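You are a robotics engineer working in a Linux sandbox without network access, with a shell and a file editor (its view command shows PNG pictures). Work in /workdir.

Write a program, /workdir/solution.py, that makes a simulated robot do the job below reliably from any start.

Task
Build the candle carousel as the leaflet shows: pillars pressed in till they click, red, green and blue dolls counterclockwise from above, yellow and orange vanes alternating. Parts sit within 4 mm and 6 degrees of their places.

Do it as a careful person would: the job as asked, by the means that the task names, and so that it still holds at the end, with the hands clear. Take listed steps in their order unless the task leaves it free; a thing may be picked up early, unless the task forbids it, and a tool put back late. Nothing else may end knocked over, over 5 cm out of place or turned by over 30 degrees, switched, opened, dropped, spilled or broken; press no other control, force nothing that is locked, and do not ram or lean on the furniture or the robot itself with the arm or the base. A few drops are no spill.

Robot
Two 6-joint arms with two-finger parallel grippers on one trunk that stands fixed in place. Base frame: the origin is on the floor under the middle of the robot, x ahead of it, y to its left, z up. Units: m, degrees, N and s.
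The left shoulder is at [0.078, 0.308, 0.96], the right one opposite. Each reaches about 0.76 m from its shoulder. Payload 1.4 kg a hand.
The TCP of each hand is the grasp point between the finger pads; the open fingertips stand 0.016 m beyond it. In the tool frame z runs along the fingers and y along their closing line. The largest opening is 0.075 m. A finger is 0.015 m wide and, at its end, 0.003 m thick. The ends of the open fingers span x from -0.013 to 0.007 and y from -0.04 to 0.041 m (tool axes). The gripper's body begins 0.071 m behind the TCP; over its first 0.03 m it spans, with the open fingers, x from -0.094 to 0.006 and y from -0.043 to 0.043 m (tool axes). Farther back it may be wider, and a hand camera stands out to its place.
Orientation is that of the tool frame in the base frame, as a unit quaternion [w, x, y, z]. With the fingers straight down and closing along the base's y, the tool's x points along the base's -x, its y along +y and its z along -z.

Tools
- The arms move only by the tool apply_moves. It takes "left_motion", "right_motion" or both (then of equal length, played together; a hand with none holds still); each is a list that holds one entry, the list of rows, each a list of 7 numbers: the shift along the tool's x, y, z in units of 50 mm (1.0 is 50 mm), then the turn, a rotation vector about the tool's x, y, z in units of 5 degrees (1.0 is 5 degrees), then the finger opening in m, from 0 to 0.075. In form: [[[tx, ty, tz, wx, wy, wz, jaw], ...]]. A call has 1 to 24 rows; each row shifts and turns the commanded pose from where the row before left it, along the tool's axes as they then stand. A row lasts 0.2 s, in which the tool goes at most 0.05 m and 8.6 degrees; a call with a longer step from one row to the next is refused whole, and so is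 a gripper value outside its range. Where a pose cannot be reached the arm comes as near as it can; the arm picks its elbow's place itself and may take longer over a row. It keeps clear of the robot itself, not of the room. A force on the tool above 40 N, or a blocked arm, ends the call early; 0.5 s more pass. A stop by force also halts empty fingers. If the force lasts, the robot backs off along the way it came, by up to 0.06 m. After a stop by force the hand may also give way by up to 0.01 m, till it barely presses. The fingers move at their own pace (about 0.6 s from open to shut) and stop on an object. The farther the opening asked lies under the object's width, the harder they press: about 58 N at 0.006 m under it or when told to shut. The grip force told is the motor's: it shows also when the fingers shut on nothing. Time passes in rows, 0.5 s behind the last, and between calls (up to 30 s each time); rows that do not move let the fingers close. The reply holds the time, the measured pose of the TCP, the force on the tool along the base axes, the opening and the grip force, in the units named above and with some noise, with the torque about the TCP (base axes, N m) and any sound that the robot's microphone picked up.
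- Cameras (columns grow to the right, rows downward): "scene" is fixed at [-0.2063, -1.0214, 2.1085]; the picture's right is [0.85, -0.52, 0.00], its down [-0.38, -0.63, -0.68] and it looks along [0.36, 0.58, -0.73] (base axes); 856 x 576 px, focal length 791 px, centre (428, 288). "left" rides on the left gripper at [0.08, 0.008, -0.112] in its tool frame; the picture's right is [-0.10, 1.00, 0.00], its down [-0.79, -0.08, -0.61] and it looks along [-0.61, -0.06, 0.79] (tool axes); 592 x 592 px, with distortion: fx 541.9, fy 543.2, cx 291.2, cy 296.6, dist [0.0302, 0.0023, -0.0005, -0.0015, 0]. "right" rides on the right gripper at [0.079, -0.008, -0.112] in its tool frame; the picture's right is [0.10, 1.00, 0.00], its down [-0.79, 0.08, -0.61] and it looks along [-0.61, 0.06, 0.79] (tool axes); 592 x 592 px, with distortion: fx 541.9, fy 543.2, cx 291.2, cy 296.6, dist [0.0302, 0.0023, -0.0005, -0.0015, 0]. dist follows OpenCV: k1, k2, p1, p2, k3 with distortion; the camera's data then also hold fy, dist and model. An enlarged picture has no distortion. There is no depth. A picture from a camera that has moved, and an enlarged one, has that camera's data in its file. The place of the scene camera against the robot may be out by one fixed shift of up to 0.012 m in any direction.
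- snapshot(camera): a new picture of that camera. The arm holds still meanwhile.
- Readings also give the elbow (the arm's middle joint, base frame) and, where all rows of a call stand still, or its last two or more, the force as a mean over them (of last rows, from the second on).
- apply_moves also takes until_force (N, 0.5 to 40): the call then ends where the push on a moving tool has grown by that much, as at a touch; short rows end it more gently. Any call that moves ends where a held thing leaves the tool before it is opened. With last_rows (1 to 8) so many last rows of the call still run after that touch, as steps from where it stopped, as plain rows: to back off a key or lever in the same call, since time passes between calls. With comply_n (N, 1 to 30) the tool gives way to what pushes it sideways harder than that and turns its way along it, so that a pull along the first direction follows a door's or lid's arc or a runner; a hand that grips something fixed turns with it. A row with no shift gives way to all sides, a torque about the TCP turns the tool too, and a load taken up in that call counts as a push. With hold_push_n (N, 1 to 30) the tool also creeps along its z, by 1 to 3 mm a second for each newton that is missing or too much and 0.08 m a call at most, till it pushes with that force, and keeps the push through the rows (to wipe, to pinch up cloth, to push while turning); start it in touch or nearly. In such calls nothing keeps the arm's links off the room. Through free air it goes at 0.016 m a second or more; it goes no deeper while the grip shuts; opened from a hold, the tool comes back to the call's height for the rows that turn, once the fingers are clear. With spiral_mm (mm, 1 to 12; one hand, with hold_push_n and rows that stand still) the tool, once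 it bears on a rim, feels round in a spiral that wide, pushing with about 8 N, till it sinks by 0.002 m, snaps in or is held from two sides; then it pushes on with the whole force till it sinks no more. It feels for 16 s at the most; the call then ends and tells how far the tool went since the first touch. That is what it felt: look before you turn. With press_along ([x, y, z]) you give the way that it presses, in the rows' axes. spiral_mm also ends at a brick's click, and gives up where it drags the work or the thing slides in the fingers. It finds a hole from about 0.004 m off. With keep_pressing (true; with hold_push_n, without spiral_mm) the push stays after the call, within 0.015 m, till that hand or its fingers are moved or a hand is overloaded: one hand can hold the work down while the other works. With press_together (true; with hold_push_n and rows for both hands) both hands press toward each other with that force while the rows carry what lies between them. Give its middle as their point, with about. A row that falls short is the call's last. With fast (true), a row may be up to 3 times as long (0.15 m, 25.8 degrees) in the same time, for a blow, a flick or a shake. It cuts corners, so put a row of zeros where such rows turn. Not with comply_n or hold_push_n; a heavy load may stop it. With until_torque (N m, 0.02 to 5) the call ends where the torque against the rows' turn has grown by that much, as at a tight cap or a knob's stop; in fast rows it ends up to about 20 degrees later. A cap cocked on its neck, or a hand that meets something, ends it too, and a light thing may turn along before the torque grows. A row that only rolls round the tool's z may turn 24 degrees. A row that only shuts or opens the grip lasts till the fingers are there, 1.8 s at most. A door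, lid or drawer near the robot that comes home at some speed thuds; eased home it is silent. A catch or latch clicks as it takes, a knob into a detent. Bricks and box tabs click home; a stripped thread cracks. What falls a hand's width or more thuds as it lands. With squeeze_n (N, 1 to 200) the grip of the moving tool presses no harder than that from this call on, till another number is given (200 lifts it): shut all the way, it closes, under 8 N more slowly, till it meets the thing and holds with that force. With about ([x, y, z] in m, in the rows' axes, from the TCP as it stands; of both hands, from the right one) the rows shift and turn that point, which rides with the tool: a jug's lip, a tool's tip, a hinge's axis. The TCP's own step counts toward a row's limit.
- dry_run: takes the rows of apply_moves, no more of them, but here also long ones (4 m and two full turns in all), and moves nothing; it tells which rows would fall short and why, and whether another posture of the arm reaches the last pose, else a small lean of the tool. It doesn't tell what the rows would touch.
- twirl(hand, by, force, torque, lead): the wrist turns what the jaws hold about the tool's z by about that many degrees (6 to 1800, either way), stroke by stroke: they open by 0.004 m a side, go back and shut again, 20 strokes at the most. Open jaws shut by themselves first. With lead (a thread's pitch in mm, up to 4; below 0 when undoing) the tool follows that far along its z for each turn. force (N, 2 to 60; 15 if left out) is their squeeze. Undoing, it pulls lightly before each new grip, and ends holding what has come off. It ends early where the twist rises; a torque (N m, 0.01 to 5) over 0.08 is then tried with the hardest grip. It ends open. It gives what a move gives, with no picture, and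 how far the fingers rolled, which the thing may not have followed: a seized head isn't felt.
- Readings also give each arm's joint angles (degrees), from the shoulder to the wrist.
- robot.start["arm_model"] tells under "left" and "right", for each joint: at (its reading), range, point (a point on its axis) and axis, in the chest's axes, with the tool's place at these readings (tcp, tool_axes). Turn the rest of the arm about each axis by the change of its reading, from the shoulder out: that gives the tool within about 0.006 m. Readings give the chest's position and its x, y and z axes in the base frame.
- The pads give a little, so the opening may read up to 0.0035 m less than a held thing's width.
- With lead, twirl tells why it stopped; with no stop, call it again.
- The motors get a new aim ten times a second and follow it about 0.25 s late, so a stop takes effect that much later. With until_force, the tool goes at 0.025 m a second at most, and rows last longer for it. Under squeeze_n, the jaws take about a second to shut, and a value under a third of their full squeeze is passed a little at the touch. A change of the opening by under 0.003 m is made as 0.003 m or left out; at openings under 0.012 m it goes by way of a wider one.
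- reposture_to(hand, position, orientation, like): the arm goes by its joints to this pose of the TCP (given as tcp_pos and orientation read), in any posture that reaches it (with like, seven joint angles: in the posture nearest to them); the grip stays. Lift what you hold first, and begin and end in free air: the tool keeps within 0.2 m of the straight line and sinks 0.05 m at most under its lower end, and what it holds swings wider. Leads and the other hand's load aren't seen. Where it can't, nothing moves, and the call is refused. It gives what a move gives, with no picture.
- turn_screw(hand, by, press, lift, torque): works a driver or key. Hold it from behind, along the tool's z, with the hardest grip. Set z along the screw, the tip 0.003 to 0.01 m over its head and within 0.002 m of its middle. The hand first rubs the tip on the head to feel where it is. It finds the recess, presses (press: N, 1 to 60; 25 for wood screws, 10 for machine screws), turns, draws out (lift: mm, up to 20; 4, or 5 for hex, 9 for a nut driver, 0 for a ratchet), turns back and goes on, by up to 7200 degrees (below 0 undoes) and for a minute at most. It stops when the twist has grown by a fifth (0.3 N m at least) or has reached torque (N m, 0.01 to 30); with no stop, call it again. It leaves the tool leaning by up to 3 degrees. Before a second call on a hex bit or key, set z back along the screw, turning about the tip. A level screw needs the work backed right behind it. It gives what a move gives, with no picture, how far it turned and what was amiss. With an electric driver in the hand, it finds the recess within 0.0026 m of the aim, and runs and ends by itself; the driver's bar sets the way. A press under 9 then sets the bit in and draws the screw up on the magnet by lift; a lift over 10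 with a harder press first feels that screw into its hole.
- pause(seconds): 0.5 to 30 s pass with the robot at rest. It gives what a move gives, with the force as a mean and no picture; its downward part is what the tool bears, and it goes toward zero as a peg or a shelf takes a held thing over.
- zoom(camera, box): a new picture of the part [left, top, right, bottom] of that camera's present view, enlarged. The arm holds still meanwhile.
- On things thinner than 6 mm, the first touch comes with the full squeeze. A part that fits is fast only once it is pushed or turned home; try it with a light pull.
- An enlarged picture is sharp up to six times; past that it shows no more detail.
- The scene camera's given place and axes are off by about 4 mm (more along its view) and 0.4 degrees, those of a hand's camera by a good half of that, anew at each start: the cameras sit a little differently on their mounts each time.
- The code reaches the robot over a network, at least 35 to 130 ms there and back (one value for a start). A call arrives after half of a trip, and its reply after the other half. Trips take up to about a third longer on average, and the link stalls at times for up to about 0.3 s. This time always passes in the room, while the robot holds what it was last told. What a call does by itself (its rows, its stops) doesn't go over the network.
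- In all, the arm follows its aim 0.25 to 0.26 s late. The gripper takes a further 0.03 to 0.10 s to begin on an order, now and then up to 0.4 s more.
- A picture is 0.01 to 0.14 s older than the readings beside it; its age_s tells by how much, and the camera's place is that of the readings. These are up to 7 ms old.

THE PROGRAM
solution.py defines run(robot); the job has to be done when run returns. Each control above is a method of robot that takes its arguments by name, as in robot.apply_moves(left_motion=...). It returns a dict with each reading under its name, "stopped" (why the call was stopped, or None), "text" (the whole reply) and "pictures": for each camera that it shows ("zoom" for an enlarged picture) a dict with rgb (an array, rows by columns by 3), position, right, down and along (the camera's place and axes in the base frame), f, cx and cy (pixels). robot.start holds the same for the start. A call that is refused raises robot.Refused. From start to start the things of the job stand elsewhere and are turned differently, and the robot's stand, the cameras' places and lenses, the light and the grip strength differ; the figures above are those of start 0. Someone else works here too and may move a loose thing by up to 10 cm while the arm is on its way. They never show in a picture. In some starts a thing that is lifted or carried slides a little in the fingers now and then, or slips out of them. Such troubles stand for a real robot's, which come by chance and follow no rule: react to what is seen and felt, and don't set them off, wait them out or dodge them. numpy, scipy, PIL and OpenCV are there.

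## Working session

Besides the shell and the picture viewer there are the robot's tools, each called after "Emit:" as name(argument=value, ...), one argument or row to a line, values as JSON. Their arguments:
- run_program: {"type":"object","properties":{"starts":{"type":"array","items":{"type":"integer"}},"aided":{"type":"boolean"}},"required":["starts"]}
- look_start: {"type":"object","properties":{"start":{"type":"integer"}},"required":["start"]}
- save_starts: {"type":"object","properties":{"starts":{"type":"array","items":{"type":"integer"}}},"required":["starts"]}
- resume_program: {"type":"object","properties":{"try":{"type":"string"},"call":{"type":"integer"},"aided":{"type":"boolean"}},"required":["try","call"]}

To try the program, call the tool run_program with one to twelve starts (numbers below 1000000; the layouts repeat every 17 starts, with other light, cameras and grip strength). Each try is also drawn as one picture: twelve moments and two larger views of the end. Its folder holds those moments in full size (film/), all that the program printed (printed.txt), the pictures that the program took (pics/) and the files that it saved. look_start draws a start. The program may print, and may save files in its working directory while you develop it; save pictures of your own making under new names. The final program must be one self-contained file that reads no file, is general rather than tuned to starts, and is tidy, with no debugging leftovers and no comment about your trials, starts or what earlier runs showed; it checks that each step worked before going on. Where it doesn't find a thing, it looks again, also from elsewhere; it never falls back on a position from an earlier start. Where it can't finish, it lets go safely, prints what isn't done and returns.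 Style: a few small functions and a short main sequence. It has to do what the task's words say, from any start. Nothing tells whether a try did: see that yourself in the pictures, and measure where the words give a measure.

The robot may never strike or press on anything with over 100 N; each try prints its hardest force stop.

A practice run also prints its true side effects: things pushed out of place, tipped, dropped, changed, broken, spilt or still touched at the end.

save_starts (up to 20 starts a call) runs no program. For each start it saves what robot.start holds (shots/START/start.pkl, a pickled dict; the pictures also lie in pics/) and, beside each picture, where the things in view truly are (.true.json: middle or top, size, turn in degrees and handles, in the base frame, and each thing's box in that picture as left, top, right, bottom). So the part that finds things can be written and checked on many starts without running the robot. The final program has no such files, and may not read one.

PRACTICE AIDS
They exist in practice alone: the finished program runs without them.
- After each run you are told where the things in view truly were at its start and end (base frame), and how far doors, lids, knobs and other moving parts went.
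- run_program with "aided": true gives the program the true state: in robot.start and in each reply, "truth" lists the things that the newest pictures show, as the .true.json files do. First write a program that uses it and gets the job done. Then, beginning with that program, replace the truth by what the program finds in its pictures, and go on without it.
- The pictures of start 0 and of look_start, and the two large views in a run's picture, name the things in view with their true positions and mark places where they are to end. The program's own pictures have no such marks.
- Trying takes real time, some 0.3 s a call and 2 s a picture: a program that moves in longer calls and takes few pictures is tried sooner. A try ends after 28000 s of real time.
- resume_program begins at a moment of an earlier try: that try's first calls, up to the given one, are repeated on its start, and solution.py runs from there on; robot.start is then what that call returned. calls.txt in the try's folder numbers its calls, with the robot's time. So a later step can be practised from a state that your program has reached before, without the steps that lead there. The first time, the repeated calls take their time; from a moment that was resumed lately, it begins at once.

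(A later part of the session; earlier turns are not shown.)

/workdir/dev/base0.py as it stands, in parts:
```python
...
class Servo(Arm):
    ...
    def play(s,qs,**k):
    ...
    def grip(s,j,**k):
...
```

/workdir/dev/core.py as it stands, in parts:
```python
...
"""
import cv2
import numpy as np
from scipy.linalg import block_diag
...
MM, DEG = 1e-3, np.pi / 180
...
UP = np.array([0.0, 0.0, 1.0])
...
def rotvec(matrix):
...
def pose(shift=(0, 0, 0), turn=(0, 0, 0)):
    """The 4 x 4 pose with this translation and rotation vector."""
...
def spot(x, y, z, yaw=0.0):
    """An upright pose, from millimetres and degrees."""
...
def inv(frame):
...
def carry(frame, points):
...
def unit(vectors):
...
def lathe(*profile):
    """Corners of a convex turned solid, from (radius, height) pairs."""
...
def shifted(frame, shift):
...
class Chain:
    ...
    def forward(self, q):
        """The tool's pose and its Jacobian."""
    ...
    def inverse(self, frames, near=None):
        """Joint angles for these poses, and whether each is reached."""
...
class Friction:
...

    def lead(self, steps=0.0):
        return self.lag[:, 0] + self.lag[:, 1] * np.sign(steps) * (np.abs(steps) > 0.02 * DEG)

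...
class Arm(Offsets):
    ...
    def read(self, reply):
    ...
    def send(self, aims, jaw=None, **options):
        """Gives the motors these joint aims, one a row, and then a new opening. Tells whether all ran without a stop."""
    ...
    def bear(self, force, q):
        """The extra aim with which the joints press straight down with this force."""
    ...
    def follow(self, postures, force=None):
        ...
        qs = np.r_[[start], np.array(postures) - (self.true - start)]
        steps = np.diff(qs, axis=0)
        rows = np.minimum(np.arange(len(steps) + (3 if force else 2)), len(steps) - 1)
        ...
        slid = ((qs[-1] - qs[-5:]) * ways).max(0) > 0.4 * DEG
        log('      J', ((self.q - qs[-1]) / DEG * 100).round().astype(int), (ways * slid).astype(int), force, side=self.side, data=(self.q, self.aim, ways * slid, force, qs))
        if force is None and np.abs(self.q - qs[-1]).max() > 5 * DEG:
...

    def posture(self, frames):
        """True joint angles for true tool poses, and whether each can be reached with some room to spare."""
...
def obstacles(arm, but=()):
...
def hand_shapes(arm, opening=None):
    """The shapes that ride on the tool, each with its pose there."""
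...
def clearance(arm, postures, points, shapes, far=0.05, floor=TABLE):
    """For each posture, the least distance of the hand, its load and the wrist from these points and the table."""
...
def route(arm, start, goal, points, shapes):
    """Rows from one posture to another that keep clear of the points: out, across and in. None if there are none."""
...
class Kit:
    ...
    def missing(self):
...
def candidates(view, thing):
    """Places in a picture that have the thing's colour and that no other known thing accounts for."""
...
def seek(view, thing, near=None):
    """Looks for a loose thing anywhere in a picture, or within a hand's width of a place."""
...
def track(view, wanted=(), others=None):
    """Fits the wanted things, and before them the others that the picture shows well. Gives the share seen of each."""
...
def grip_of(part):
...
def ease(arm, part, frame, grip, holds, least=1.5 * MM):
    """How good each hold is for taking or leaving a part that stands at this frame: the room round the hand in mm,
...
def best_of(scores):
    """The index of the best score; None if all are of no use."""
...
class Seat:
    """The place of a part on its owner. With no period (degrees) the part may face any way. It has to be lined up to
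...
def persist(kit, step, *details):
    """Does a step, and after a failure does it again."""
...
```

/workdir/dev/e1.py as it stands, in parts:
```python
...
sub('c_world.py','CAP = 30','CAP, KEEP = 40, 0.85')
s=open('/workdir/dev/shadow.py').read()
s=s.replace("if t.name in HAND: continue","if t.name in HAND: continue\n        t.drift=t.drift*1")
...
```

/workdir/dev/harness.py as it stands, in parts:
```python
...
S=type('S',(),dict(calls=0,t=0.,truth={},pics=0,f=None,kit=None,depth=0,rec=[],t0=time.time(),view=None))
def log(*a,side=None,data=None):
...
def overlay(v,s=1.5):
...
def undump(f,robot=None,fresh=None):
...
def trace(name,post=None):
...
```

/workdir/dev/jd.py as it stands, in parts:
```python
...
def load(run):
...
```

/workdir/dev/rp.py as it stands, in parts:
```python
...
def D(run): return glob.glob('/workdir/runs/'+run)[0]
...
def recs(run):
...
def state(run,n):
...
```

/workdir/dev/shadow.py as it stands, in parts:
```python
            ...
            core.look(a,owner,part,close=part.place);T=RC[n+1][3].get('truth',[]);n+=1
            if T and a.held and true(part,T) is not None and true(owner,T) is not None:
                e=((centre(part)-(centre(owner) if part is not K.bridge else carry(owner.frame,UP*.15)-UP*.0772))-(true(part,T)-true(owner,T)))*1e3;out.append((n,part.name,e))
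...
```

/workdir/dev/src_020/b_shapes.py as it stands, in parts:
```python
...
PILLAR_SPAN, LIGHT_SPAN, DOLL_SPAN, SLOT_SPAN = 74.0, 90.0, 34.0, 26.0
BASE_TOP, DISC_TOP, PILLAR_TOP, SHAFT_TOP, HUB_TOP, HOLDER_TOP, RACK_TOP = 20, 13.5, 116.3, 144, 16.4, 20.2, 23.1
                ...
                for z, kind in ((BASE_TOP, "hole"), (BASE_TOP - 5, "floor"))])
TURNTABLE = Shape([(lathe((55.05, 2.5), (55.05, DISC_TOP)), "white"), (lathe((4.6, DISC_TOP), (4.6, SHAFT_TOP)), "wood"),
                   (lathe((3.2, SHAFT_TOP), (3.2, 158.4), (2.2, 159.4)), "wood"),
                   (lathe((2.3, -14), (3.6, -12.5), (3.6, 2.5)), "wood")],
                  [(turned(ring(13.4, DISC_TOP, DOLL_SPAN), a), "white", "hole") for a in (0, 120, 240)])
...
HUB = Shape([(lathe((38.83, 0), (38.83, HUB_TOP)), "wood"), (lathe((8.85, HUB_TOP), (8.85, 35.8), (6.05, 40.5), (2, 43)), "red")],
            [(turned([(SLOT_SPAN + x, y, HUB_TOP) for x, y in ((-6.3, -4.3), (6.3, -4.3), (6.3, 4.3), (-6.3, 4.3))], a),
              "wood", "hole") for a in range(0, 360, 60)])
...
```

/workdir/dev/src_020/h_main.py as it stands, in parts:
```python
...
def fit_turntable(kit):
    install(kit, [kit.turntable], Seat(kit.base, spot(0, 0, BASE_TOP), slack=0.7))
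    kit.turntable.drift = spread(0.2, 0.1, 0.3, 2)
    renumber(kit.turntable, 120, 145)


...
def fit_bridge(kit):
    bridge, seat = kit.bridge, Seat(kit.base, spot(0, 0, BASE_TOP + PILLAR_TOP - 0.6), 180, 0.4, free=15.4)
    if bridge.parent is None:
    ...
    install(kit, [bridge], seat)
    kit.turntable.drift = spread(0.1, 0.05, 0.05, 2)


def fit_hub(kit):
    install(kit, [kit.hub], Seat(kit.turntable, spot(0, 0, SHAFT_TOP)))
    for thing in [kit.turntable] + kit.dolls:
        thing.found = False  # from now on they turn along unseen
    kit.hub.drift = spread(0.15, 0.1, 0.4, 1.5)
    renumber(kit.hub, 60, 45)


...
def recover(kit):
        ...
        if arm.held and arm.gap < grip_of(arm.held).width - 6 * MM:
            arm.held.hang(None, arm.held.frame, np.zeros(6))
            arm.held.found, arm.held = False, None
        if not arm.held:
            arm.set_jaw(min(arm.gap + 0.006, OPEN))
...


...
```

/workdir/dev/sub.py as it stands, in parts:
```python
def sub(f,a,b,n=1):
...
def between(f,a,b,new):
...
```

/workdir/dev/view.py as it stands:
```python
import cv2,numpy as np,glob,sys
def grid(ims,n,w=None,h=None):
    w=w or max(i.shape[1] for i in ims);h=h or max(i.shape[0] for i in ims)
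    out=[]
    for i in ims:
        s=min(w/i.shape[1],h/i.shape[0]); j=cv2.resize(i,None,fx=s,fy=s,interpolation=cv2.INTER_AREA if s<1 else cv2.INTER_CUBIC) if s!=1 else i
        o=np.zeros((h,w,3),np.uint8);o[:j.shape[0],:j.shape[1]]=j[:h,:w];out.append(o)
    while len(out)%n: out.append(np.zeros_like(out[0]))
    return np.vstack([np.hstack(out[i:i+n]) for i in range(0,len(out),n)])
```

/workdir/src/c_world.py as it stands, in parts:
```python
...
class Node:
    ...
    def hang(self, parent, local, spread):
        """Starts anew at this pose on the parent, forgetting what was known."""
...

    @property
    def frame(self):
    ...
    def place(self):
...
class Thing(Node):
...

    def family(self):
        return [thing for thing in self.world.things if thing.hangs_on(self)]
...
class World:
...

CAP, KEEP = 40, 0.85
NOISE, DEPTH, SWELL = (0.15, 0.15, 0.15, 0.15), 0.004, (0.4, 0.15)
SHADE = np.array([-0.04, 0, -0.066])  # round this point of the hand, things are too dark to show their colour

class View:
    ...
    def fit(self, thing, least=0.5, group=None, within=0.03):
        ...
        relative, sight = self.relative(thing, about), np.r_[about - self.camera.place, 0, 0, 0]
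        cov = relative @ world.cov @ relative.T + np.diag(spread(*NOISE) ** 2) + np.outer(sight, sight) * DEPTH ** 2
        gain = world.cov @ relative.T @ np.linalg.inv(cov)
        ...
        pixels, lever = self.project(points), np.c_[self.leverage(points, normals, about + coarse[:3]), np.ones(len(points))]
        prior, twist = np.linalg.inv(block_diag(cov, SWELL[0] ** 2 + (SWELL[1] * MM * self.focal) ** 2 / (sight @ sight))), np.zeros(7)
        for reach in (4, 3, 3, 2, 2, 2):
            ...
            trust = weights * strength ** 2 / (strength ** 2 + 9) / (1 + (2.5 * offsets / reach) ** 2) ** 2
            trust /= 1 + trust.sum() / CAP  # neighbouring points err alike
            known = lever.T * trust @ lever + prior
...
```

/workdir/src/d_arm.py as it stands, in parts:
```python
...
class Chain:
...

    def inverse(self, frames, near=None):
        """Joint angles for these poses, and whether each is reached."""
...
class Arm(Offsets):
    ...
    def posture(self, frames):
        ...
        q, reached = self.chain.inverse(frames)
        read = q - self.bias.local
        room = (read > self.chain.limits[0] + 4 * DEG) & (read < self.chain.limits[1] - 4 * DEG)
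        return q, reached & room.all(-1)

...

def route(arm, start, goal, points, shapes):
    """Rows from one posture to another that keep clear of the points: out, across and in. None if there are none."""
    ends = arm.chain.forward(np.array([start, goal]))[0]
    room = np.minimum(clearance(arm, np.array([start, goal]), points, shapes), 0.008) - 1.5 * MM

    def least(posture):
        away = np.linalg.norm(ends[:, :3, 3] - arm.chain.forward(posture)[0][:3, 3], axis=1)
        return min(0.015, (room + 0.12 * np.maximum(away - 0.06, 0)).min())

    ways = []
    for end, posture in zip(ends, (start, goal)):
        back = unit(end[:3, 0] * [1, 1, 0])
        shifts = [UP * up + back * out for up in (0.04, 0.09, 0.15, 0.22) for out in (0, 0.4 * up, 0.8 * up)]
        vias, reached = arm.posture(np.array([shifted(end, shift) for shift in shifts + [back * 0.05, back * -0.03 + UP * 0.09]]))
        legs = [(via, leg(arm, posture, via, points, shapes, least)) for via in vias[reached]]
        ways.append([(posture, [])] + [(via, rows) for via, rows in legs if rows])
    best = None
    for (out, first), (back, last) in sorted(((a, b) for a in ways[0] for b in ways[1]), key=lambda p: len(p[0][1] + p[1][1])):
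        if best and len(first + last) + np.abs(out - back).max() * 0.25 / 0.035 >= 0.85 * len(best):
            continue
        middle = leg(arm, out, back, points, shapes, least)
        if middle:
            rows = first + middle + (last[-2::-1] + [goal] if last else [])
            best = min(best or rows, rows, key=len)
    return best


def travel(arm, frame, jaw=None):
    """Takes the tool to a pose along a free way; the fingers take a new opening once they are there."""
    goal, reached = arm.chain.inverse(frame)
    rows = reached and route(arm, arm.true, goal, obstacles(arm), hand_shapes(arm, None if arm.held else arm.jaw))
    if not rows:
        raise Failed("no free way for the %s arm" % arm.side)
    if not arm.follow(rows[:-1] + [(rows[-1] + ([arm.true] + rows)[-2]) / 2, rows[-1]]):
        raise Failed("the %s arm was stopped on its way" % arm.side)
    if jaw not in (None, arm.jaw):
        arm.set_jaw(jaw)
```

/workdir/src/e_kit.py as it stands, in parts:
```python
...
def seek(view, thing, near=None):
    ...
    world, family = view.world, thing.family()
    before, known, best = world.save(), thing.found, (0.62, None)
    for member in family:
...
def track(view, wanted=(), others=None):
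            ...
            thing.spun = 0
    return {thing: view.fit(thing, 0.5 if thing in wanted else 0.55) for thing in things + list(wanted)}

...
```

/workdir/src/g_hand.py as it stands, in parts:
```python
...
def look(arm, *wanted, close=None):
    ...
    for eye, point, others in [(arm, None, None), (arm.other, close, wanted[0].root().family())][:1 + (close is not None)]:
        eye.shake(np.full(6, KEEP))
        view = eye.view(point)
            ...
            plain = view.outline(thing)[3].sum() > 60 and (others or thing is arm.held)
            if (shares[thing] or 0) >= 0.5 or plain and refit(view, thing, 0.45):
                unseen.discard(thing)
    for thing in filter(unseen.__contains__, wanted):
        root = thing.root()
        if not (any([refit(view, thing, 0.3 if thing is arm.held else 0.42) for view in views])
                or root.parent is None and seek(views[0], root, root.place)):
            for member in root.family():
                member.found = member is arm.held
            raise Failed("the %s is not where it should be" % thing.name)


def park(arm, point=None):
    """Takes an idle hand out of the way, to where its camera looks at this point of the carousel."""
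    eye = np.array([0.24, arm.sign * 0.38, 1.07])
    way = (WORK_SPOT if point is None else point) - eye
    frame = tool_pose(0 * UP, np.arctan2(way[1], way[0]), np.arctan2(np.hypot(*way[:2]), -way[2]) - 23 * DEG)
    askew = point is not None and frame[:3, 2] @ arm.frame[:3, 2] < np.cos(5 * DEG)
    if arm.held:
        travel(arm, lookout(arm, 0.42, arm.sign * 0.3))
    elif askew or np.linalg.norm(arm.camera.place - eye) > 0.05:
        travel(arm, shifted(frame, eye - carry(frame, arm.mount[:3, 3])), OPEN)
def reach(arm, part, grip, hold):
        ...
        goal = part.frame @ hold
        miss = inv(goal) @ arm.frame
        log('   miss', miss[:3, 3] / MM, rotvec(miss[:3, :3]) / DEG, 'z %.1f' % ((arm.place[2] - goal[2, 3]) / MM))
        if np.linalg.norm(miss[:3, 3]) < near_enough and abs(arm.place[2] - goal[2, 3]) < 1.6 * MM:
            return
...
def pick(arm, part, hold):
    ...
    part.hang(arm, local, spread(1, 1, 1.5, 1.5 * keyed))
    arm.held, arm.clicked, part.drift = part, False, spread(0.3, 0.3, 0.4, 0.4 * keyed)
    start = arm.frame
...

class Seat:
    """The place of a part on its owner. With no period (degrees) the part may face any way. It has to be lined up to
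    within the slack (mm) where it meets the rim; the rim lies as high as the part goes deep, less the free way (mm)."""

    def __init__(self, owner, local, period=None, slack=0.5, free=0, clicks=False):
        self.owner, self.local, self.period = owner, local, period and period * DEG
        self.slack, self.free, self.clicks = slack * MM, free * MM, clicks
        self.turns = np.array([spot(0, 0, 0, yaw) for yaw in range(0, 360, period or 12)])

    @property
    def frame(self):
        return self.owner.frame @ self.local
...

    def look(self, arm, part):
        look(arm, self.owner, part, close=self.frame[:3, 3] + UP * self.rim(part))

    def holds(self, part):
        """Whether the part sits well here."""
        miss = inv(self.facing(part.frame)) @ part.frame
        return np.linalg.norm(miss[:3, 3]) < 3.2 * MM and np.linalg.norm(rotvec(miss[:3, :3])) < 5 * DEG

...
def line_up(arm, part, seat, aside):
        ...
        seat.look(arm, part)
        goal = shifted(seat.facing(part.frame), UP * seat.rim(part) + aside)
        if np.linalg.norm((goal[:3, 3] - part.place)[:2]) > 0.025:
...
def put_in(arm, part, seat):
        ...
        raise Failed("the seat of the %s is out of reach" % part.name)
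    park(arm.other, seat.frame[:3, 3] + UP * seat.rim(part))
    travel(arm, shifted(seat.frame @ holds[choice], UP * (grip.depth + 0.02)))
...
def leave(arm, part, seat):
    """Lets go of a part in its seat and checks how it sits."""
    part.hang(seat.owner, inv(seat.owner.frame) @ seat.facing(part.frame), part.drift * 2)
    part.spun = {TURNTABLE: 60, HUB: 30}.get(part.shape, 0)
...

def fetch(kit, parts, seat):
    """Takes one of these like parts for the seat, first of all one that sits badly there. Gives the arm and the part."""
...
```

```bash
cd /workdir/dev; python3 - <<'E'
s=open('/workdir/dev/shadow.py').read()
s=s.replace("            if T and a.held and true","            if verbose and part.name=='pillar': print(n,(inv(owner.frame)@part.frame)[:3,3]*1e3,' | '.join(' '.join(v.fits) for v in views)[:150])\n            if T and a.held and true")
open('/workdir/dev/shadow.py','w').write(s)
E
(python3 shadow.py 020_start13 262 v | tail -25 | cut -c1-170 > /tmp/s1 &  python3 shadow.py 020_start0 230 v | tail -38 | cut -c1-170 >/tmp/s2; wait; cat /tmp/s1 /tmp/s2)
```

```text
194 bridge [0.9 0.3 1.7] abs [-3.6  8.  -0.3] base:0.84 turnta:- bridge:0.79 | pillar:0.84 pillar:0.69 turnta:0.93 bridge:0.81
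197 bridge [ 0.5 -0.4  1.2] abs [-3.3  7.3 -0.3] base:0.83 turnta:- bridge:0.80 | pillar:0.85 pillar:0.62 turnta:0.94 bridge:0.80
200 bridge [0.1 0.1 0.9] abs [-3.8  6.7 -0.3] base:0.89 turnta:- bridge:0.81 | pillar:0.84 pillar:0.67 turnta:0.94 bridge:0.83
203 bridge [-0.2  0.7  1.6] abs [-3.7  6.8 -0.3] base:0.86 turnta:- bridge:0.80 | pillar:0.85 pillar:0.65 turnta:0.94 bridge:0.83
206 bridge [-0.3 -0.4  1.7] abs [-3.5  6.6 -0.3] turnta:- bridge:0.81 | pillar:0.85 pillar:0.69 turnta:0.93 bridge:0.85
209 bridge [ 0.5 -0.   1.5] abs [-3.8  6.1 -0.3] base:0.88 turnta:- bridge:0.79 | pillar:0.84 pillar:0.70 turnta:0.94 bridge:0.84
212 bridge [0.9 1.1 0.9] abs [-3.6  6.2 -0.3] turnta:- bridge:0.80 | pillar:0.84 pillar:0.69 turnta:0.94 bridge:0.83
215 bridge [-3.9  2.4  0.7] abs [-3.1  6.2 -0.3] turnta:- bridge:0.78 | pillar:0.85 pillar:0.69 turnta:0.12 bridge:0.86 turnta:0.12 turnta:0.95 turnta:0.95
218 bridge [0.4 0.4 1.2] abs [-2.9  6.3 -0.3] turnta:0.86 bridge:0.78 | pillar:0.84 pillar:0.69 turnta:0.94 bridge:0.84
221 bridge [-0.6  0.2  1.3] abs [-3.   6.  -0.3] turnta:- bridge:0.79 | pillar:0.85 pillar:0.70 turnta:0.94 bridge:0.84
224 bridge [0.5 0.4 1.1] abs [-3.   6.1 -0.3] turnta:- bridge:0.80 | pillar:0.84 pillar:0.68 turnta:0.94 bridge:0.84
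227 bridge [-3.8  3.8  0.4] abs [-2.8  5.1 -0.2] base:0.91 turnta:0.00 bridge:0.80 | pillar:0.85 pillar:0.67 turnta:0.10 bridge:0.84 turnta:0.09 turnta:0.94 turnta:0.95
230 bridge [-0.5 -0.   1.5] abs [-2.7  6.3 -0.4] turnta:0.87 bridge:0.79 | pillar:0.85 pillar:0.69 turnta:0.94 bridge:0.84
233 bridge [-0.1  0.1  1.4] abs [-2.9  6.  -0.3] turnta:- bridge:0.79 | pillar:0.84 pillar:0.70 turnta:0.94 bridge:0.83
236 bridge [0.4 0.1 0.8] abs [-2.7  6.  -0.3] turnta:- bridge:0.80 | pillar:0.85 pillar:0.69 turnta:0.94 bridge:0.83
239 bridge [0.1 0.9 1. ] abs [-2.9  6.3 -0.3] turnta:- bridge:0.80 | pillar:0.84 pillar:0.70 turnta:0.93 bridge:0.83
242 bridge [-0.3 -0.7  1.3] abs [-2.7  6.4 -0.3] turnta:0.86 bridge:0.79 | pillar:0.84 pillar:0.71 turnta:0.94 bridge:0.83
245 bridge [-0.2 -0.4  0.7] abs [-2.8  6.1 -0.3] turnta:0.88 bridge:0.79 | pillar:0.86 pillar:0.70 turnta:0.94 bridge:0.84
248 bridge [0.4 0.2 0.9] abs [-3.   6.1 -0.3] base:0.86 turnta:- bridge:0.77 | pillar:0.85 pillar:0.70 turnta:0.94 bridge:0.84
251 bridge [-0.   0.8  0.7] abs [-2.9  6.3 -0.3] base:0.85 turnta:- bridge:0.79 | pillar:0.84 pillar:0.70 turnta:0.94 bridge:0.83
254 bridge [-0.1  1.7  1.1] abs [-3.   5.4 -0.2] base:0.85 turnta:- bridge:0.78 | pillar:0.84 pillar:0.70 turnta:0.92 bridge:0.82
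257 bridge [0.6 1.2 0.5] abs [-2.7  5.7 -0.3] turnta:- bridge:0.80 | pillar:0.85 pillar:0.71 turnta:0.92 bridge:0.82
260 bridge [0.4 0.1 0.7] abs [-3.2  5.2 -0.3] base:0.85 turnta:- bridge:0.80 | pillar:0.85 pillar:0.72 turnta:0.94 bridge:0.83
263 bridge [0.6 0.1 1.3] abs [-3.2  5.3 -0.3] turnta:- bridge:0.81 | pillar:0.85 pillar:0.71 turnta:0.93 bridge:0.83
020_start13 turnta n7 xy 0.6/0.9 z -0.2; bridge n24 xy 1.6/5.3 z 1.1
102 [-74.    0.3  31.1] turnta:0.76 tealig:0.60 tealig:0.67 base:0.86 pillar:0.64 | turnta:0.74 base:0.81 pillar:0.78
105 [-73.9   0.2  20.8] turnta:0.80 tealig:0.37 tealig:0.69 base:0.88 pillar:0.65 | turnta:0.75 base:0.81 pillar:0.78
111 [-73.9   0.2  19.9] turnta:0.76 tealig:0.52 tealig:0.38 base:0.85 pillar:0.64 | turnta:0.75 base:0.81 pillar:0.72
131 [77.6  2.6 62.2] tealig:0.64 base:0.96 pillar:0.76 | turnta:0.78 base:0.78 pillar:0.83
134 [75.6  0.2 39.6] turnta:0.84 tealig:0.78 base:0.89 pillar:0.75 | turnta:0.73 base:0.76 pillar:0.82
137 [71.3  2.2 38. ] turnta:0.85 tealig:0.78 base:0.88 pillar:0.72 | turnta:0.70 base:0.76 pillar:0.79
140 [71.1  1.6 38.1] turnta:0.86 tealig:0.79 base:0.86 pillar:0.72 | turnta:0.72 base:0.76 pillar:0.80
143 [69.8  2.3 32.5] turnta:0.83 tealig:0.76 base:0.86 pillar:0.70 | turnta:0.70 base:0.77 pillar:0.81
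146 [70.6  1.7 32.9] turnta:0.82 tealig:0.76 base:0.85 pillar:0.73 | turnta:0.78 base:0.77 pillar:0.80
149 [72.3  0.5 38.6] turnta:0.83 tealig:0.79 base:0.88 pillar:0.71 | turnta:0.71 base:0.76 pillar:0.81
152 [69.8  1.8 38.7] turnta:0.86 tealig:0.79 base:0.88 pillar:0.71 | turnta:0.72 base:0.77 pillar:0.81
155 [66.4  3.7 37.9] turnta:0.84 tealig:0.79 base:0.85 pillar:0.72 | turnta:0.70 base:0.74 pillar:0.80
158 [70.5  1.1 39.5] turnta:0.83 tealig:0.78 base:0.87 pillar:0.72 | turnta:0.78 base:0.77 pillar:0.82
161 [66.3  3.4 38.4] turnta:0.84 tealig:0.78 base:0.85 pillar:0.71 | turnta:0.73 base:0.78 pillar:0.82
164 [68.9  1.8 39.4] turnta:0.84 tealig:0.79 base:0.85 pillar:0.72 | turnta:0.72 base:0.78 pillar:0.81
167 [66.5  3.9 39. ] turnta:0.84 tealig:0.76 base:0.86 pillar:0.71 | turnta:0.73 base:0.77 pillar:0.80
170 [65.2  4.6 32.7] turnta:0.83 tealig:0.73 base:0.85 pillar:0.70 | turnta:0.74 base:0.78 pillar:0.82
173 [66.5  3.9 36.9] turnta:0.85 tealig:0.77 base:0.85 pillar:0.71 | turnta:0.72 base:0.78 pillar:0.81
176 [66.8  3.8 37.7] turnta:0.84 tealig:0.74 base:0.84 pillar:0.71 | turnta:0.72 base:0.77 pillar:0.82
179 [64.6  7.1 37. ] turnta:0.75 tealig:0.76 base:0.84 pillar:0.70 | turnta:0.73 base:0.77 pillar:0.81
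182 [63.5  7.7 32.8] turnta:0.84 tealig:0.75 base:0.85 pillar:0.69 | turnta:0.71 base:0.77 pillar:0.83
185 [64.7  7.  34.1] turnta:0.83 tealig:0.73 base:0.84 pillar:0.69 | turnta:0.73 base:0.77 pillar:0.83
188 [64.5  3.6 35. ] turnta:0.83 tealig:0.73 base:0.84 pillar:0.72 | turnta:0.70 base:0.75 pillar:0.81
191 [68.1  1.6 36.3] turnta:0.85 tealig:0.76 base:0.86 pillar:0.70 | turnta:0.73 base:0.76 pillar:0.80
194 [69.   1.2 36.7] turnta:0.86 tealig:0.79 base:0.87 pillar:0.71 | turnta:0.73 base:0.78 pillar:0.81
197 [72.  -0.6 47.7] tealig:0.80 base:0.90 pillar:0.72 | turnta:0.73 base:0.77 pillar:0.81
200 [74.3 -1.7 48.5] tealig:0.79 base:0.95 pillar:0.73 | turnta:0.72 base:0.78 pillar:0.81
203 [70.9  0.  47.7] tealig:0.79 base:0.88 pillar:0.73 | turnta:0.73 base:0.78 pillar:0.81
206 [74.9 -2.3 49.1] tealig:0.79 base:0.95 pillar:0.73 | turnta:0.71 base:0.77 pillar:0.81
209 [73.1 -2.2 48.7] tealig:0.79 base:0.95 pillar:0.73 | turnta:0.73 base:0.77 pillar:0.82
212 [71.6  0.6 48.1] tealig:0.80 base:0.87 pillar:0.74 | turnta:0.71 base:0.77 pillar:0.81
215 [70.7  1.8 45.5] turnta:0.84 tealig:0.80 base:0.88 pillar:0.74 | turnta:0.72 base:0.76 pillar:0.80
218 [59.6  6.8 33. ] turnta:0.84 tealig:0.80 base:0.86 pillar:0.71 | turnta:0.74 base:0.76 pillar:0.82
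221 [61.3  6.  38.8] turnta:0.87 tealig:0.78 base:0.85 pillar:0.70 | turnta:0.72 base:0.76 pillar:0.81
224 [71.6  0.1 42.6] turnta:0.86 tealig:0.79 base:0.88 pillar:0.72 | turnta:0.72 base:0.77 pillar:0.80
227 [68.7  1.6 32.6] turnta:0.82 tealig:0.79 base:0.87 pillar:0.71 | turnta:0.70 base:0.76 pillar:0.82
230 [68.8  1.6 32.6] turnta:0.83 tealig:0.79 base:0.87 pillar:0.70 | turnta:0.73 base:0.77 pillar:0.80
020_start0 turnta n4 xy 1.0/1.1 z -0.5
```

```bash
cd /workdir/dev; awk '$1>=426' ../runs/020_start0/log.txt | grep -v " J " | cut -c1-150 | head -36; cat > t13.py <<'E'
from rp import *
k=undump(D('020_start0')+'/end.pkl');a=k.right;part=a.held
seat=Seat(k.base, spot(0, 0, 0, 135) @ spot(LIGHT_SPAN, 0, BASE_TOP - 5));grip=grip_of(part)
holds=seat.turns@inv(part.local);sc=ease(a,part,seat.frame,grip,holds,-2*MM);print(sc.round(1));c=best_of(sc)
park0=a.other.frame;print('left at',a.other.place,'right',a.place)
fr=shifted(seat.frame@holds[c],UP*(grip.depth+.02));g,r=a.chain.inverse(fr);print(np.degrees(g),r,np.degrees(a.true))
pts=obstacles(a);sh=hand_shapes(a);print('clear',clearance(a,np.array([a.true,g]),pts,sh)*1e3)
for t in k.world.things:
    if t.found and not t.hangs_on(a): 
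        d=clearance(a,np.array([g]),carry(t.frame,t.shape.skin),sh,floor=0)[0]
        if d<.04: print(t.name,t.place,d*1e3)
print(route(a,a.true,g,pts,sh) is not None)
E
python3 t13.py
```

```text
 426  558.3 CHECKPOINT 5 real 1622 cpu 99 pics 243
 426  558.3   plan (np.int64(1), np.int64(3), np.int64(0), np.int64(1)) 10.118810321910841
 426  558.3 pick right tea light
 426  558.3  reach right tea light
 426  558.3   travel left
 428  566.0   travel right
 430  569.3     fits tealig:0.80 tealig:0.76 tealig:0.79
 432  571.9      miss [ -0.1   3.5 -25.7] [-0.5 -0.3 -0.5] z 25.2
 432  571.9     fits tealig:0.80 tealig:0.82
 434  574.2      miss [  2.8   2.9 -11. ] [-0.2  0.4 -0.5] z 10.1
 434  574.2     fits tealig:0.82 tealig:0.79
 436  576.6      miss [-2.7  3.3 -1.1] [-0.1 -0.5 -0.3] z 1.6
 436  576.6     fits tealig:0.75
 438  580.3      miss [ 3.   2.6 -0.3] [-0.1  0.2 -0.3] z -0.3
 438  580.3     fits tealig:0.78
 440  584.3      miss [ 1.2  2.7 -0.7] [-0.   0.3 -0.4] z 0.4
 440  584.3     fits tealig:0.78
 442  588.0      miss [ 0.1  2.7 -1. ] [-0.  -0.1 -0.4] z 1.0
 442  588.0  grab right tea light
 442  588.0     fits tealig:0.79
 443  590.3      gap 36.6
 446  594.3 put_in right tea light
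 446  594.3  travel left
 446  594.3     fits tealig:0.80 tealig:0.79 tealig:0.66
 447  596.3  travel right
 447  596.3   FAILED no free way for the right arm
 447  596.3  FAILED no free way for the right arm
 447  596.3 TROUBLE no free way for the right arm
 447  596.3 recover
 448  598.1  travel right
 449  601.6 put_in right tea light
 449  601.6  travel right
 449  601.6   FAILED no free way for the right arm
 449  601.6  FAILED no free way for the right arm
 449  601.6 TROUBLE no free way for the right arm
 449  601.6 recover
[-1.  -1.  -1.  -1.  -1.  -1.  -1.  -1.  -1.  -1.  -1.  -1.  -1.  -1.  -1.  -1.  -1.   3.8  1.1  4.5  1.5  2.7  6.4  5.9  5.2 -1.   4.   9.2 10.4  3.2]
left at [0.3 0.3 1. ] right [ 0.4 -0.3  1. ]
[ 47.3  64.9  43.7  65.7  79.1 -63.4] True [ 0.1 25.3 65.4 82.8 90.  -0. ]
clear [50.  14.9]
base [0.5 0.  0.7] 19.99990601272321
turntable [0.5 0.  0.8] 14.92710137213859
pillar [0.4 0.  0.8] 21.42133749014091
False
```

```bash
cd /workdir/dev; cat >> t13.py <<'E'
np.set_printoptions(precision=3);print(fr);np.set_printoptions(precision=1)
end=a.chain.forward(g)[0];back=unit(end[:3,0]*[1,1,0]);print(back)
shifts = [UP * up + back * out for up in (0.04, 0.09, 0.15, 0.22) for out in (0, 0.4 * up, 0.8 * up)]+[back * 0.05, back * -0.03 + UP * 0.09]
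vias,reached=a.posture(np.array([shifted(end,s) for s in shifts]))
for s,v,r in zip(shifts,vias,reached): print(s*1e3,np.degrees(v),r,clearance(a,np.linspace(g,v,8),pts,sh)*1e3,clearance(a,np.linspace(v,a.true,12),pts,sh).min()*1e3)
E
python3 t13.py | tail -19
```

```text
[[ 0.355 -0.932 -0.071  0.415]
 [-0.91  -0.362  0.201  0.074]
 [-0.213 -0.006 -0.977  0.806]
 [ 0.     0.     0.     1.   ]]
[ 0.4 -0.9 -0. ]
[ 0.  0. 40.] [ 47.3  64.8  34.7  74.7  79.1 -63.4] True [14.9 14.6 15.5 15.4 17.1 18.  21.6 25.4] -6.6473388032430005
[  5.8 -14.9  40. ] [ 45.7  61.4  41.3  71.8  79.  -65.1] True [14.9 14.1 17.  18.5 17.5 16.5 15.3 14.2] -6.975389938353123
[ 11.6 -29.8  40. ] [ 44.   58.8  46.2  69.8  78.8 -66.7] True [14.9 12.  15.  11.8  8.5  5.2  1.9 -1.5] -6.942706043353111
[ 0.  0. 90.] [ 47.3  68.7  30.   88.   79.1 -63.4] False [14.9 16.2 16.9 18.2 16.2 12.2  9.2  7.5] -7.812133441185004
[ 13.1 -33.5  90. ] [ 43.6  60.4  31.8  82.8  78.8 -67.2] False [14.9 17.3 17.7 15.5 13.  10.5  8.8  6.7] 6.696110606245944
[ 26.1 -67.1  90. ] [ 39.7  54.3  43.3  78.1  78.5 -71.1] True [14.9 14.4  7.2 -0.2 -3.1  0.8  1.6  1.6] 1.6358437508580195
[  0.   0. 150.] [ 47.3  70.3  30.   88.   79.1 -63.4] False [14.9 16.2 17.  17.5 14.4 11.1  8.8  7.3] -7.863579245230932
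[ 21.8 -55.9 150. ] [ 41.   62.6  30.   88.   78.6 -69.8] False [14.9 15.7  9.7  3.4 -2.2 -4.7 -2.9 -3.7] -3.734353214130126
[  43.6 -111.8  150. ] [ 34.2  56.   30.   88.   78.1 -76.7] False [14.9 10.2  0.9 10.  -0.4 -6.8 -0.5 13.8] 13.819372424352144
[  0.   0. 220.] [ 47.3  71.1  30.   88.   79.1 -63.4] False [14.9 16.2 17.1 16.8 13.3  9.7  7.6  7.7] -7.808789545107386
[ 31.9 -82.  220. ] [ 37.9  64.5  30.   88.   78.3 -73. ] False [14.9 11.6  1.6 -7.  -6.4 -4.2 -9.9 -7.9] -7.890057185344815
[  63.9 -164.   220. ] [ 27.5  61.8  30.   88.   77.8 -83.5] False [ 14.9   0.6  -1.4 -10.5  -4.    7.1  21.   48.5] 48.529973248777004
[ 18.2 -46.6  -0. ] [ 42.1  58.1  56.6  60.4  78.7 -68.7] True [ 14.9   9.4   6.4   1.2  -4.8  -9.1 -12.1 -14.8] -14.76491168096191
[-10.9  28.   90. ] [ 50.2  74.   30.   88.   79.4 -60.5] False [14.9 15.8 12.7  9.8  7.8  6.5  5.3  5.1] -8.159175961433139
```

```bash
cd /workdir/dev; cat > t14.py <<'E'
from rp import *
run=sys.argv[1];lo,hi=map(int,sys.argv[2].split('-'));ims=[]
f0=View.fit
def fit(s,t,*A,**K):
    r=f0(s,t,*A,**K);print('     fit',t.name,r and round(r,2),t.place*1e3,'shows %.2f'%s.shows(t.family()));return r
for n,name,_,_ in recs(run):
    if lo<=n<=hi and name=='snapshot':
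        k,v=state(run,n)
        for t in k.world.things: t.rest=None
        track(v);print(n,[t.name for t in k.missing()],[t.name for t in k.base.family()],'shows %.2f'%v.shows(k.base.family()),'cands',candidates(v,k.base)[:2]*1e3)
        View.fit=fit;print('  ->',seek(v,k.base));View.fit=f0
        for t in k.base.family(): t.found=True
        ims.append(overlay(v,1))
cv2.imwrite('/tmp/v/a.png',grid(ims[:8],4,450,450))
E
python3 t14.py 020_start16 508-521 2>&1 | cut -c1-150
```

```text
511 ['base'] ['base', 'red doll', 'green doll', 'blue doll', 'turntable', 'pillar'] shows 0.95 cands []
     fit base 0.59 [485.5  20.8 740. ] shows 0.97
     fit base 0.59 [485.5  20.8 740. ] shows 0.97
  -> False
513 ['base'] ['base', 'red doll', 'green doll', 'blue doll', 'turntable', 'pillar'] shows 0.00 cands []
  -> False
515 ['base'] ['base', 'red doll', 'green doll', 'blue doll', 'turntable', 'pillar'] shows 0.00 cands []
  -> False
517 ['base'] ['base', 'red doll', 'green doll', 'blue doll', 'turntable', 'pillar'] shows 0.38 cands []
  -> False
519 ['base'] ['base', 'red doll', 'green doll', 'blue doll', 'turntable', 'pillar'] shows 0.00 cands []
  -> False
521 ['base'] ['base', 'red doll', 'green doll', 'blue doll', 'turntable', 'pillar'] shows 0.49 cands []
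  -> False
```

```bash
cd /workdir/dev; cat > e1.py <<'E'
from sub import *
# fit constants
sub('c_world.py','''CAP, KEEP = 40, 0.85
NOISE, DEPTH, SWELL = (0.15, 0.15, 0.15, 0.15), 0.004, (0.4, 0.15)
''','')
sub('c_world.py','np.diag(spread(*NOISE) ** 2) + np.outer(sight, sight) * DEPTH ** 2','np.diag(spread(0.15, 0.15, 0.15, 0.15) ** 2) + np.outer(sight, sight) * 0.004 ** 2')
sub('c_world.py','''prior, twist = np.linalg.inv(block_diag(cov, SWELL[0] ** 2 + (SWELL[1] * MM * self.focal) ** 2 / (sight @ sight))), np.zeros(7)''',
 '''swell = np.hypot(0.4, 0.15 * MM * self.focal / np.linalg.norm(sight))
        prior, twist = np.linalg.inv(block_diag(cov, swell ** 2)), np.zeros(7)''')
sub('c_world.py','trust.sum() / CAP','trust.sum() / 40')
sub('g_hand.py','np.full(6, KEEP)','np.full(6, 0.85)')
sub('b_shapes.py','(lathe((4.6, DISC_TOP), (4.6, SHAFT_TOP)), "wood")','(lathe((4.7, DISC_TOP), (4.7, SHAFT_TOP)), "wood")')
# route
between('d_arm.py','def route(','def travel(','''def route(arm, start, goal, points, shapes):
    """Rows from one posture to another that keep clear of the points: out, across and in. None if there are none."""
    ends, random = arm.chain.forward(np.array([start, goal]))[0], np.random.default_rng()
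    room = np.minimum(clearance(arm, np.array([start, goal]), points, shapes), 0.008) - 1.5 * MM

    def least(posture):
        away = np.linalg.norm(ends[:, :3, 3] - arm.chain.forward(posture)[0][:3, 3], axis=1)
        return min(0.015, (room + 0.12 * np.maximum(away - 0.06, 0)).min())

    def branches(ways, wild):
        """More ways out: up and back from the end, or at random from where the known ones lead."""
        stems = [ways[k] for k in random.integers(len(ways), size=12)]
        frames = arm.chain.forward(np.array([stem[-1] for stem in stems]))[0]
        shifts = [(UP + out * unit(frames[0, :3, 0] * [1, 1, 0])) * up for up in (0.04, 0.09, 0.15, 0.22) for out in (0, 0.4, 0.8)]
        if wild:
            shifts = random.normal(0.03 * UP, 0.04, (12, 3))
            frames = frames @ np.array([pose(turn=turn) for turn in random.normal(0, 10 * DEG, (12, 3))])
        vias = arm.chain.within(arm.chain.inverse(np.array(list(map(shifted, frames, shifts))))[0] - arm.bias.local) + arm.bias.local
        legs = [leg(arm, stem[-1], via, points, shapes, least) for stem, via in zip(stems, vias)]
        return [stem + rows for stem, rows in zip(stems, legs) if rows]

    outs, ins, tried, best = [[start]], [[goal]], set(), None
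    for attempt in range(8):
        outs, ins = outs + branches(outs, attempt), ins + branches(ins, attempt)
        pairs = sorted((len(first + last) + np.abs(first[-1] - last[-1]).max() * 0.25 / 0.035, a, b)
                       for a, first in enumerate(outs) for b, last in enumerate(ins) if (a, b) not in tried)
        for length, a, b in pairs[:170]:
            tried.add((a, b))
            middle = not (best and length >= 0.85 * len(best)) and leg(arm, outs[a][-1], ins[b][-1], points, shapes, least)
            if middle:
                rows = outs[a][1:] + middle + ins[b][-2::-1]
                best = min(best or rows, rows, key=len)
        if best:
            return best


''')
sub('d_arm.py','''    def inverse(self''','''    def within(self, q):
        """The nearest posture that leaves each joint some room."""
        return np.clip(q, self.limits[0] + 4 * DEG, self.limits[1] - 4 * DEG)

    def inverse(self''')
sub('d_arm.py','''        read = q - self.bias.local
        room = (read > self.chain.limits[0] + 4 * DEG) & (read < self.chain.limits[1] - 4 * DEG)
        return q, reached & room.all(-1)''','''        read = q - self.bias.local
        return q, reached & (self.chain.within(read) == read).all(-1)''')
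# seek
sub('e_kit.py','before, known, best = world.save(), thing.found, (0.62, None)','before, known, best = world.save(), thing.found, (0.52 if thing.place.any() and len(family) > 1 else 0.62, None)')
# look
between('g_hand.py','    for thing in filter(unseen.__contains__, wanted):','def park(','''    for thing in filter(unseen.__contains__, wanted):
        if not any([refit(view, thing, 0.3 if thing is arm.held else 0.42) for view in views]):
            miss(views[0], thing)


def miss(view, thing):
    """Deals with a thing that is not where it was: it or its carrier may have been moved a little, or be lost."""
    root = thing.root()
    if root is not thing and refit(view, root, 0.55):
        root = thing
    elif root.parent is None and seek(view, root, root.place) and refit(view, thing, 0.42):
        return
    if not isinstance(root.parent, Arm):
        root.lose()
    raise Failed("the %s is not where it should be" % thing.name)


''')
sub('c_world.py','''    def family(self):''','''    def lose(self):
        """From now on this thing, with all that it carries, has to be looked for on the table."""
        self.hang(None, self.frame, np.zeros(6))
        self.rest, self.built_in = None, False
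        for member in self.family():
            member.found = False

    def family(self):''')
sub('g_hand.py','''        miss = inv(goal) @ arm.frame
        log('   miss', miss[:3, 3] / MM, rotvec(miss[:3, :3]) / DEG, 'z %.1f' % ((arm.place[2] - goal[2, 3]) / MM))
        if np.linalg.norm(miss[:3, 3]) < near_enough''','''        log('   miss', (inv(goal) @ arm.frame)[:3, 3] / MM, rotvec((inv(goal) @ arm.frame)[:3, :3]) / DEG, 'z %.1f' % ((arm.place[2] - goal[2, 3]) / MM))
        if np.linalg.norm(arm.place - goal[:3, 3]) < near_enough''')
sub('g_hand.py','''    arm.held, arm.clicked, part.drift = part, False, spread(0.3, 0.3, 0.4, 0.4 * keyed)''','''    arm.held, arm.clicked, part.rest, part.drift = part, False, None, spread(0.3, 0.3, 0.4, 0.4 * keyed)''')
between('g_hand.py','class Seat:','    @property','''class Seat:
    """The place of a part on its owner. With no period (degrees) the part may face any way. It has to be lined up to
    within the slack (mm) where it meets the rim, and then lies within the play. With a guide, the rim is the shoulder
    of that shaft, which lies by the free way (mm) below its tip."""

    def __init__(self, owner, local, period=None, slack=0.5, play=spread(0.5, 0.3, 0.5, 0.3), guide=None, free=0, clicks=False):
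        self.owner, self.local, self.period, self.play, self.guide = owner, local, period and period * DEG, play, guide
        self.slack, self.free, self.clicks = slack * MM, free * MM, clicks
        self.turns = np.array([spot(0, 0, 0, yaw) for yaw in range(0, 360, period or 12)])

''')
sub('g_hand.py','''    def look(self, arm, part):
        look(arm, self.owner, part, close=self.frame[:3, 3] + UP * self.rim(part))
''','''    def mouth(self, part):
        """The frame of the part as it meets the rim."""
        frame = shifted(self.facing(part.frame), UP * self.rim(part))
        if self.guide:
            frame[:2, 3] = carry(self.guide.frame, UP * SHAFT_TOP * MM)[:2]
        return frame

    def look(self, arm, part):
        look(arm, self.guide or self.owner, part, close=self.mouth(part)[:3, 3])
''')
sub('g_hand.py','goal = shifted(seat.facing(part.frame), UP * seat.rim(part) + aside)','goal = shifted(seat.mouth(part), aside)')
sub('g_hand.py','park(arm.other, seat.frame[:3, 3] + UP * seat.rim(part))','park(arm.other, seat.mouth(part)[:3, 3])')
sub('g_hand.py','''        miss = inv(self.facing(part.frame)) @ part.frame
        return np.linalg.norm(miss[:3, 3]) < 3.2 * MM and np.linalg.norm(rotvec(miss[:3, :3])) < 5 * DEG''','''        off = inv(self.facing(part.frame)) @ part.frame
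        log('   sits', off[:3, 3] / MM, rotvec(off[:3, :3]) / DEG)
        return np.linalg.norm(off[:3, 3]) < 3.2 * MM and np.linalg.norm(rotvec(off[:3, :3])) < 5 * DEG''')
between('g_hand.py','    part.hang(seat.owner, inv','def fetch','''    part.hang(seat.owner, inv(seat.owner.frame) @ seat.facing(part.frame), seat.play * 2)
    part.drift, part.spun = seat.play, {TURNTABLE: 60, HUB: 30}.get(part.shape, 0)
    let_go(arm, grip_of(part))
    seat.look(arm, part)
    if not seat.holds(part):
        raise Failed("the %s does not sit well" % part.name)
    part.built_in, part.rest = True, seat.local


''')
sub('h_main.py','''Seat(kit.base, spot(0, 0, BASE_TOP), slack=0.7))
    kit.turntable.drift = spread(0.2, 0.1, 0.3, 2)
''','''Seat(kit.base, spot(0, 0, BASE_TOP + 0.3), slack=0.7, play=spread(0.7, 0.2, 0.3, 2)))
''')
sub('h_main.py','180, 0.4, free=15.4)','180, 0.4, guide=kit.turntable, free=15.4)')
sub('h_main.py','''    kit.turntable.drift = spread(0.1, 0.05, 0.05, 2)
''','')
sub('h_main.py','Seat(kit.turntable, spot(0, 0, SHAFT_TOP)))','Seat(kit.turntable, spot(0, 0, SHAFT_TOP), play=spread(0.7, 0.4, 0.8, 1.5)))')
sub('h_main.py','''    kit.hub.drift = spread(0.15, 0.1, 0.4, 1.5)
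''','')
sub('h_main.py','''            arm.held.hang(None, arm.held.frame, np.zeros(6))
            arm.held.found, arm.held = False, None
''','''            arm.held.lose()
            arm.held = None
''')
sub('e_kit.py','return {thing: view.fit(thing, 0.5 if thing in wanted else 0.55) for','return {thing: view.fit(thing, 0.5 if thing in wanted else 0.55) or 0 for')
sub('g_hand.py','(shares[thing] or 0) >= 0.5','shares[thing] >= 0.5')
E
python3 e1.py; python3 build.py; cat > t13.py <<'E'
from rp import *
k=undump(D('020_start0')+'/end.pkl');a=k.right;part=a.held
seat=Seat(k.base, spot(0, 0, 0, 135) @ spot(LIGHT_SPAN, 0, BASE_TOP - 5));grip=grip_of(part)
holds=seat.turns@inv(part.local);sc=ease(a,part,seat.frame,grip,holds,-2*MM);c=best_of(sc)
fr=shifted(seat.frame@holds[c],UP*(grip.depth+.02));g,r=a.chain.inverse(fr)
pts=obstacles(a);sh=hand_shapes(a)
for i in range(6):
    t=time.time();r=route(a,a.true,g,pts,sh);print(r and len(r),'%.1f'%(time.time()-t),r and clearance(a,np.array(r),pts,sh).min()*1e3)
print(np.degrees(r)[::3])
E
python3 t13.py
```

```text
35 2.5 14.832386369626345
45 2.5 7.3523961346424676
33 1.5 7.338120572273364
27 1.2 14.832386369626345
43 1.5 8.168133657895302
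32 1.7 14.18957031037605
[[  4.2  26.   66.3  79.5  88.2  -6.2]
 [ 16.7  28.2  68.8  69.7  82.7 -24.8]
 [ 29.2  30.4  71.4  59.8  77.2 -43.4]
 [ 37.   31.8  73.   53.7  73.7 -55. ]
 [ 41.4  32.6  73.9  50.2  71.8 -61.6]
 [ 46.7  33.5  75.   46.1  69.5 -69.4]
 [ 45.4  45.   67.7  47.2  69.  -68. ]
 [ 45.2  51.   60.3  52.9  71.1 -67.1]
 [ 45.5  57.1  49.1  64.   75.7 -65.9]
 [ 45.7  61.4  41.3  71.8  79.  -65.1]
 [ 46.9  64.   43.1  67.2  79.1 -63.8]]
```

```bash
cd /workdir/dev; awk '$1>=429 && $1<=443' ../runs/020_start0/log.txt | grep -E " J |miss" | cut -c1-150; python3 - <<'E'
import pickle,numpy as np
np.set_printoptions(precision=2,suppress=True,linewidth=200)
f=open('/workdir/runs/020_start0/data.pkl','rb')
while True:
    try: n,t,s,d=pickle.load(f)
    except EOFError: break
    if 429<=n<=442: print(n,s,'q1',np.degrees(d[0][0]).round(2),'aim',np.degrees(d[1][0]).round(2),np.degrees(d[4][:,0])[-10:])
E
```

```text
 429  569.3          J [ 15  63 -65  -4  -4   4] [ 1  1 -1 -1  1  1] None
 431  571.9         J [ 23 -27  50 -47 -52 -28] [ 0  1  0 -1  0  0] None
 432  571.9      miss [ -0.1   3.5 -25.7] [-0.5 -0.3 -0.5] z 25.2
 433  574.2         J [  7   4  29  12  -8 -18] [ 0  1 -1 -1  0  0] None
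 434  574.2      miss [  2.8   2.9 -11. ] [-0.2  0.4 -0.5] z 10.1
 435  576.6         J [ 31  10 -44 -16  -2  -1] [ 0  1 -1 -1  0  0] None
 436  576.6      miss [-2.7  3.3 -1.1] [-0.1 -0.5 -0.3] z 1.6
 437  580.3         J [ 42 -44  93 -27 -14   6] [ 0  1 -1 -1  0  0] None
 438  580.3      miss [ 3.   2.6 -0.3] [-0.1  0.2 -0.3] z -0.3
 439  584.3         J [ 35   7 -24  51  -6  -2] [ 0  1 -1 -1  0  0] None
 440  584.3      miss [ 1.2  2.7 -0.7] [-0.   0.3 -0.4] z 0.4
 441  588.0         J [ 33 -32  35 -19   1  -3] [ 0  1 -1 -1  0  0] None
 442  588.0      miss [ 0.1  2.7 -1. ] [-0.  -0.1 -0.4] z 1.0
429 right q1 5.08 aim 5.57 [-4.62 -3.36 -2.1  -0.84  0.42  1.68  2.94  4.2   4.57  4.93]
431 right q1 5.07 aim 5.05 [5.08 4.98 4.88 4.87 4.86 4.85]
433 right q1 4.81 aim 4.6 [5.07 4.99 4.91 4.82 4.74]
435 right q1 4.75 aim 4.3 [4.81 4.72 4.63 4.54 4.44]
437 right q1 4.79 aim 4.57 [4.61 4.54 4.47 4.4  4.39 4.39 4.38 4.38 4.37 4.37]
439 right q1 4.82 aim 4.67 [4.65 4.6  4.55 4.5  4.49 4.49 4.48 4.48 4.47 4.47]
441 right q1 4.81 aim 4.68 [4.7  4.63 4.57 4.51 4.51 4.5  4.5  4.49 4.49 4.48]
```

```bash
cd /workdir/dev; cat > e1.py <<'E'
from sub import *
sub('d_arm.py','''    def lead(self, steps=0.0):
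        return self.lag[:, 0] + self.lag[:, 1] * np.sign(steps) * (np.abs(steps) > 0.02 * DEG)''','''    def lead(self, ways=0.0):
        return self.lag[:, 0] + self.lag[:, 1] * ways''')
between('d_arm.py','        steps = np.diff(qs, axis=0)','        log(\'      J\'','''        ways = np.array(list(accumulate(np.diff(qs, axis=0), lambda way, step: np.where(np.abs(step) > 0.02 * DEG, np.sign(step), way),
                                        initial=np.zeros(6))))[1:]
        rows = np.minimum(np.arange(len(ways) + (3 if force else 2)), len(ways) - 1)
        rising = np.minimum(np.arange(1, len(rows) + 1) / 3, 1)[:, None]
        aims = (qs[1:] + lead(ways))[rows] + rising * self.bear(force or 0, qs[1:][rows])
        if not self.send([start + lead(0.7 * ways[0]), *aims]):
            return False
        ways = ways[-1]
        slid = (((qs[-1] - qs[-5:]) * ways).max(0) > 0.4 * DEG) | ((qs[-1] - self.q) * ways > 0.1 * DEG)
''')
sub('a_geom.py','import cv2\n','from itertools import accumulate\n\nimport cv2\n')
E
python3 e1.py; python3 build.py; cat > sol_steps.py <<'E'
import sys,os
sys.path.insert(0,'/workdir/dev')
import harness,core
from core import *
from harness import log,trace
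for n in 'travel reach grab pick let_go steer line_up wriggle press_home put_in leave drag recover survey'.split(): trace(n)
harness.S.cap=800
def steps(k):
    c=core;s=int(os.getcwd().split('start')[-1])
    a=[(c.begin,),(c.place_base,),(c.fit_turntable,)];d=[(c.fit_doll,n) for n in range(3)];p=[(c.fit_pillar,-1),(c.fit_pillar,1)]
    l=[(c.fit_far_light,),(c.fit_light,315),(c.fit_light,135),(c.fit_light,225)]
    b=[(c.fit_bridge,),(c.fit_hub,)];v=[(c.fit_vane,n) for n in range(6)]
    L={13:a+p+b+v,19:a+p+b+v,21:a+p+l+b,23:a+l+p+b}.get(s,a+d+p+l+b+v)
    return [lambda x=x:c.persist(k,*x) for x in L]
def run(robot):
    harness.run(robot,steps)
E
cp sol_steps.py ../solution.py; python3 -m pyflakes core.py 2>/dev/null | grep -v "'log'"; python3 shadow.py 020_start1 112
```

```text
020_start1 turnta n15 xy 0.8/2.5 z -0.2
```

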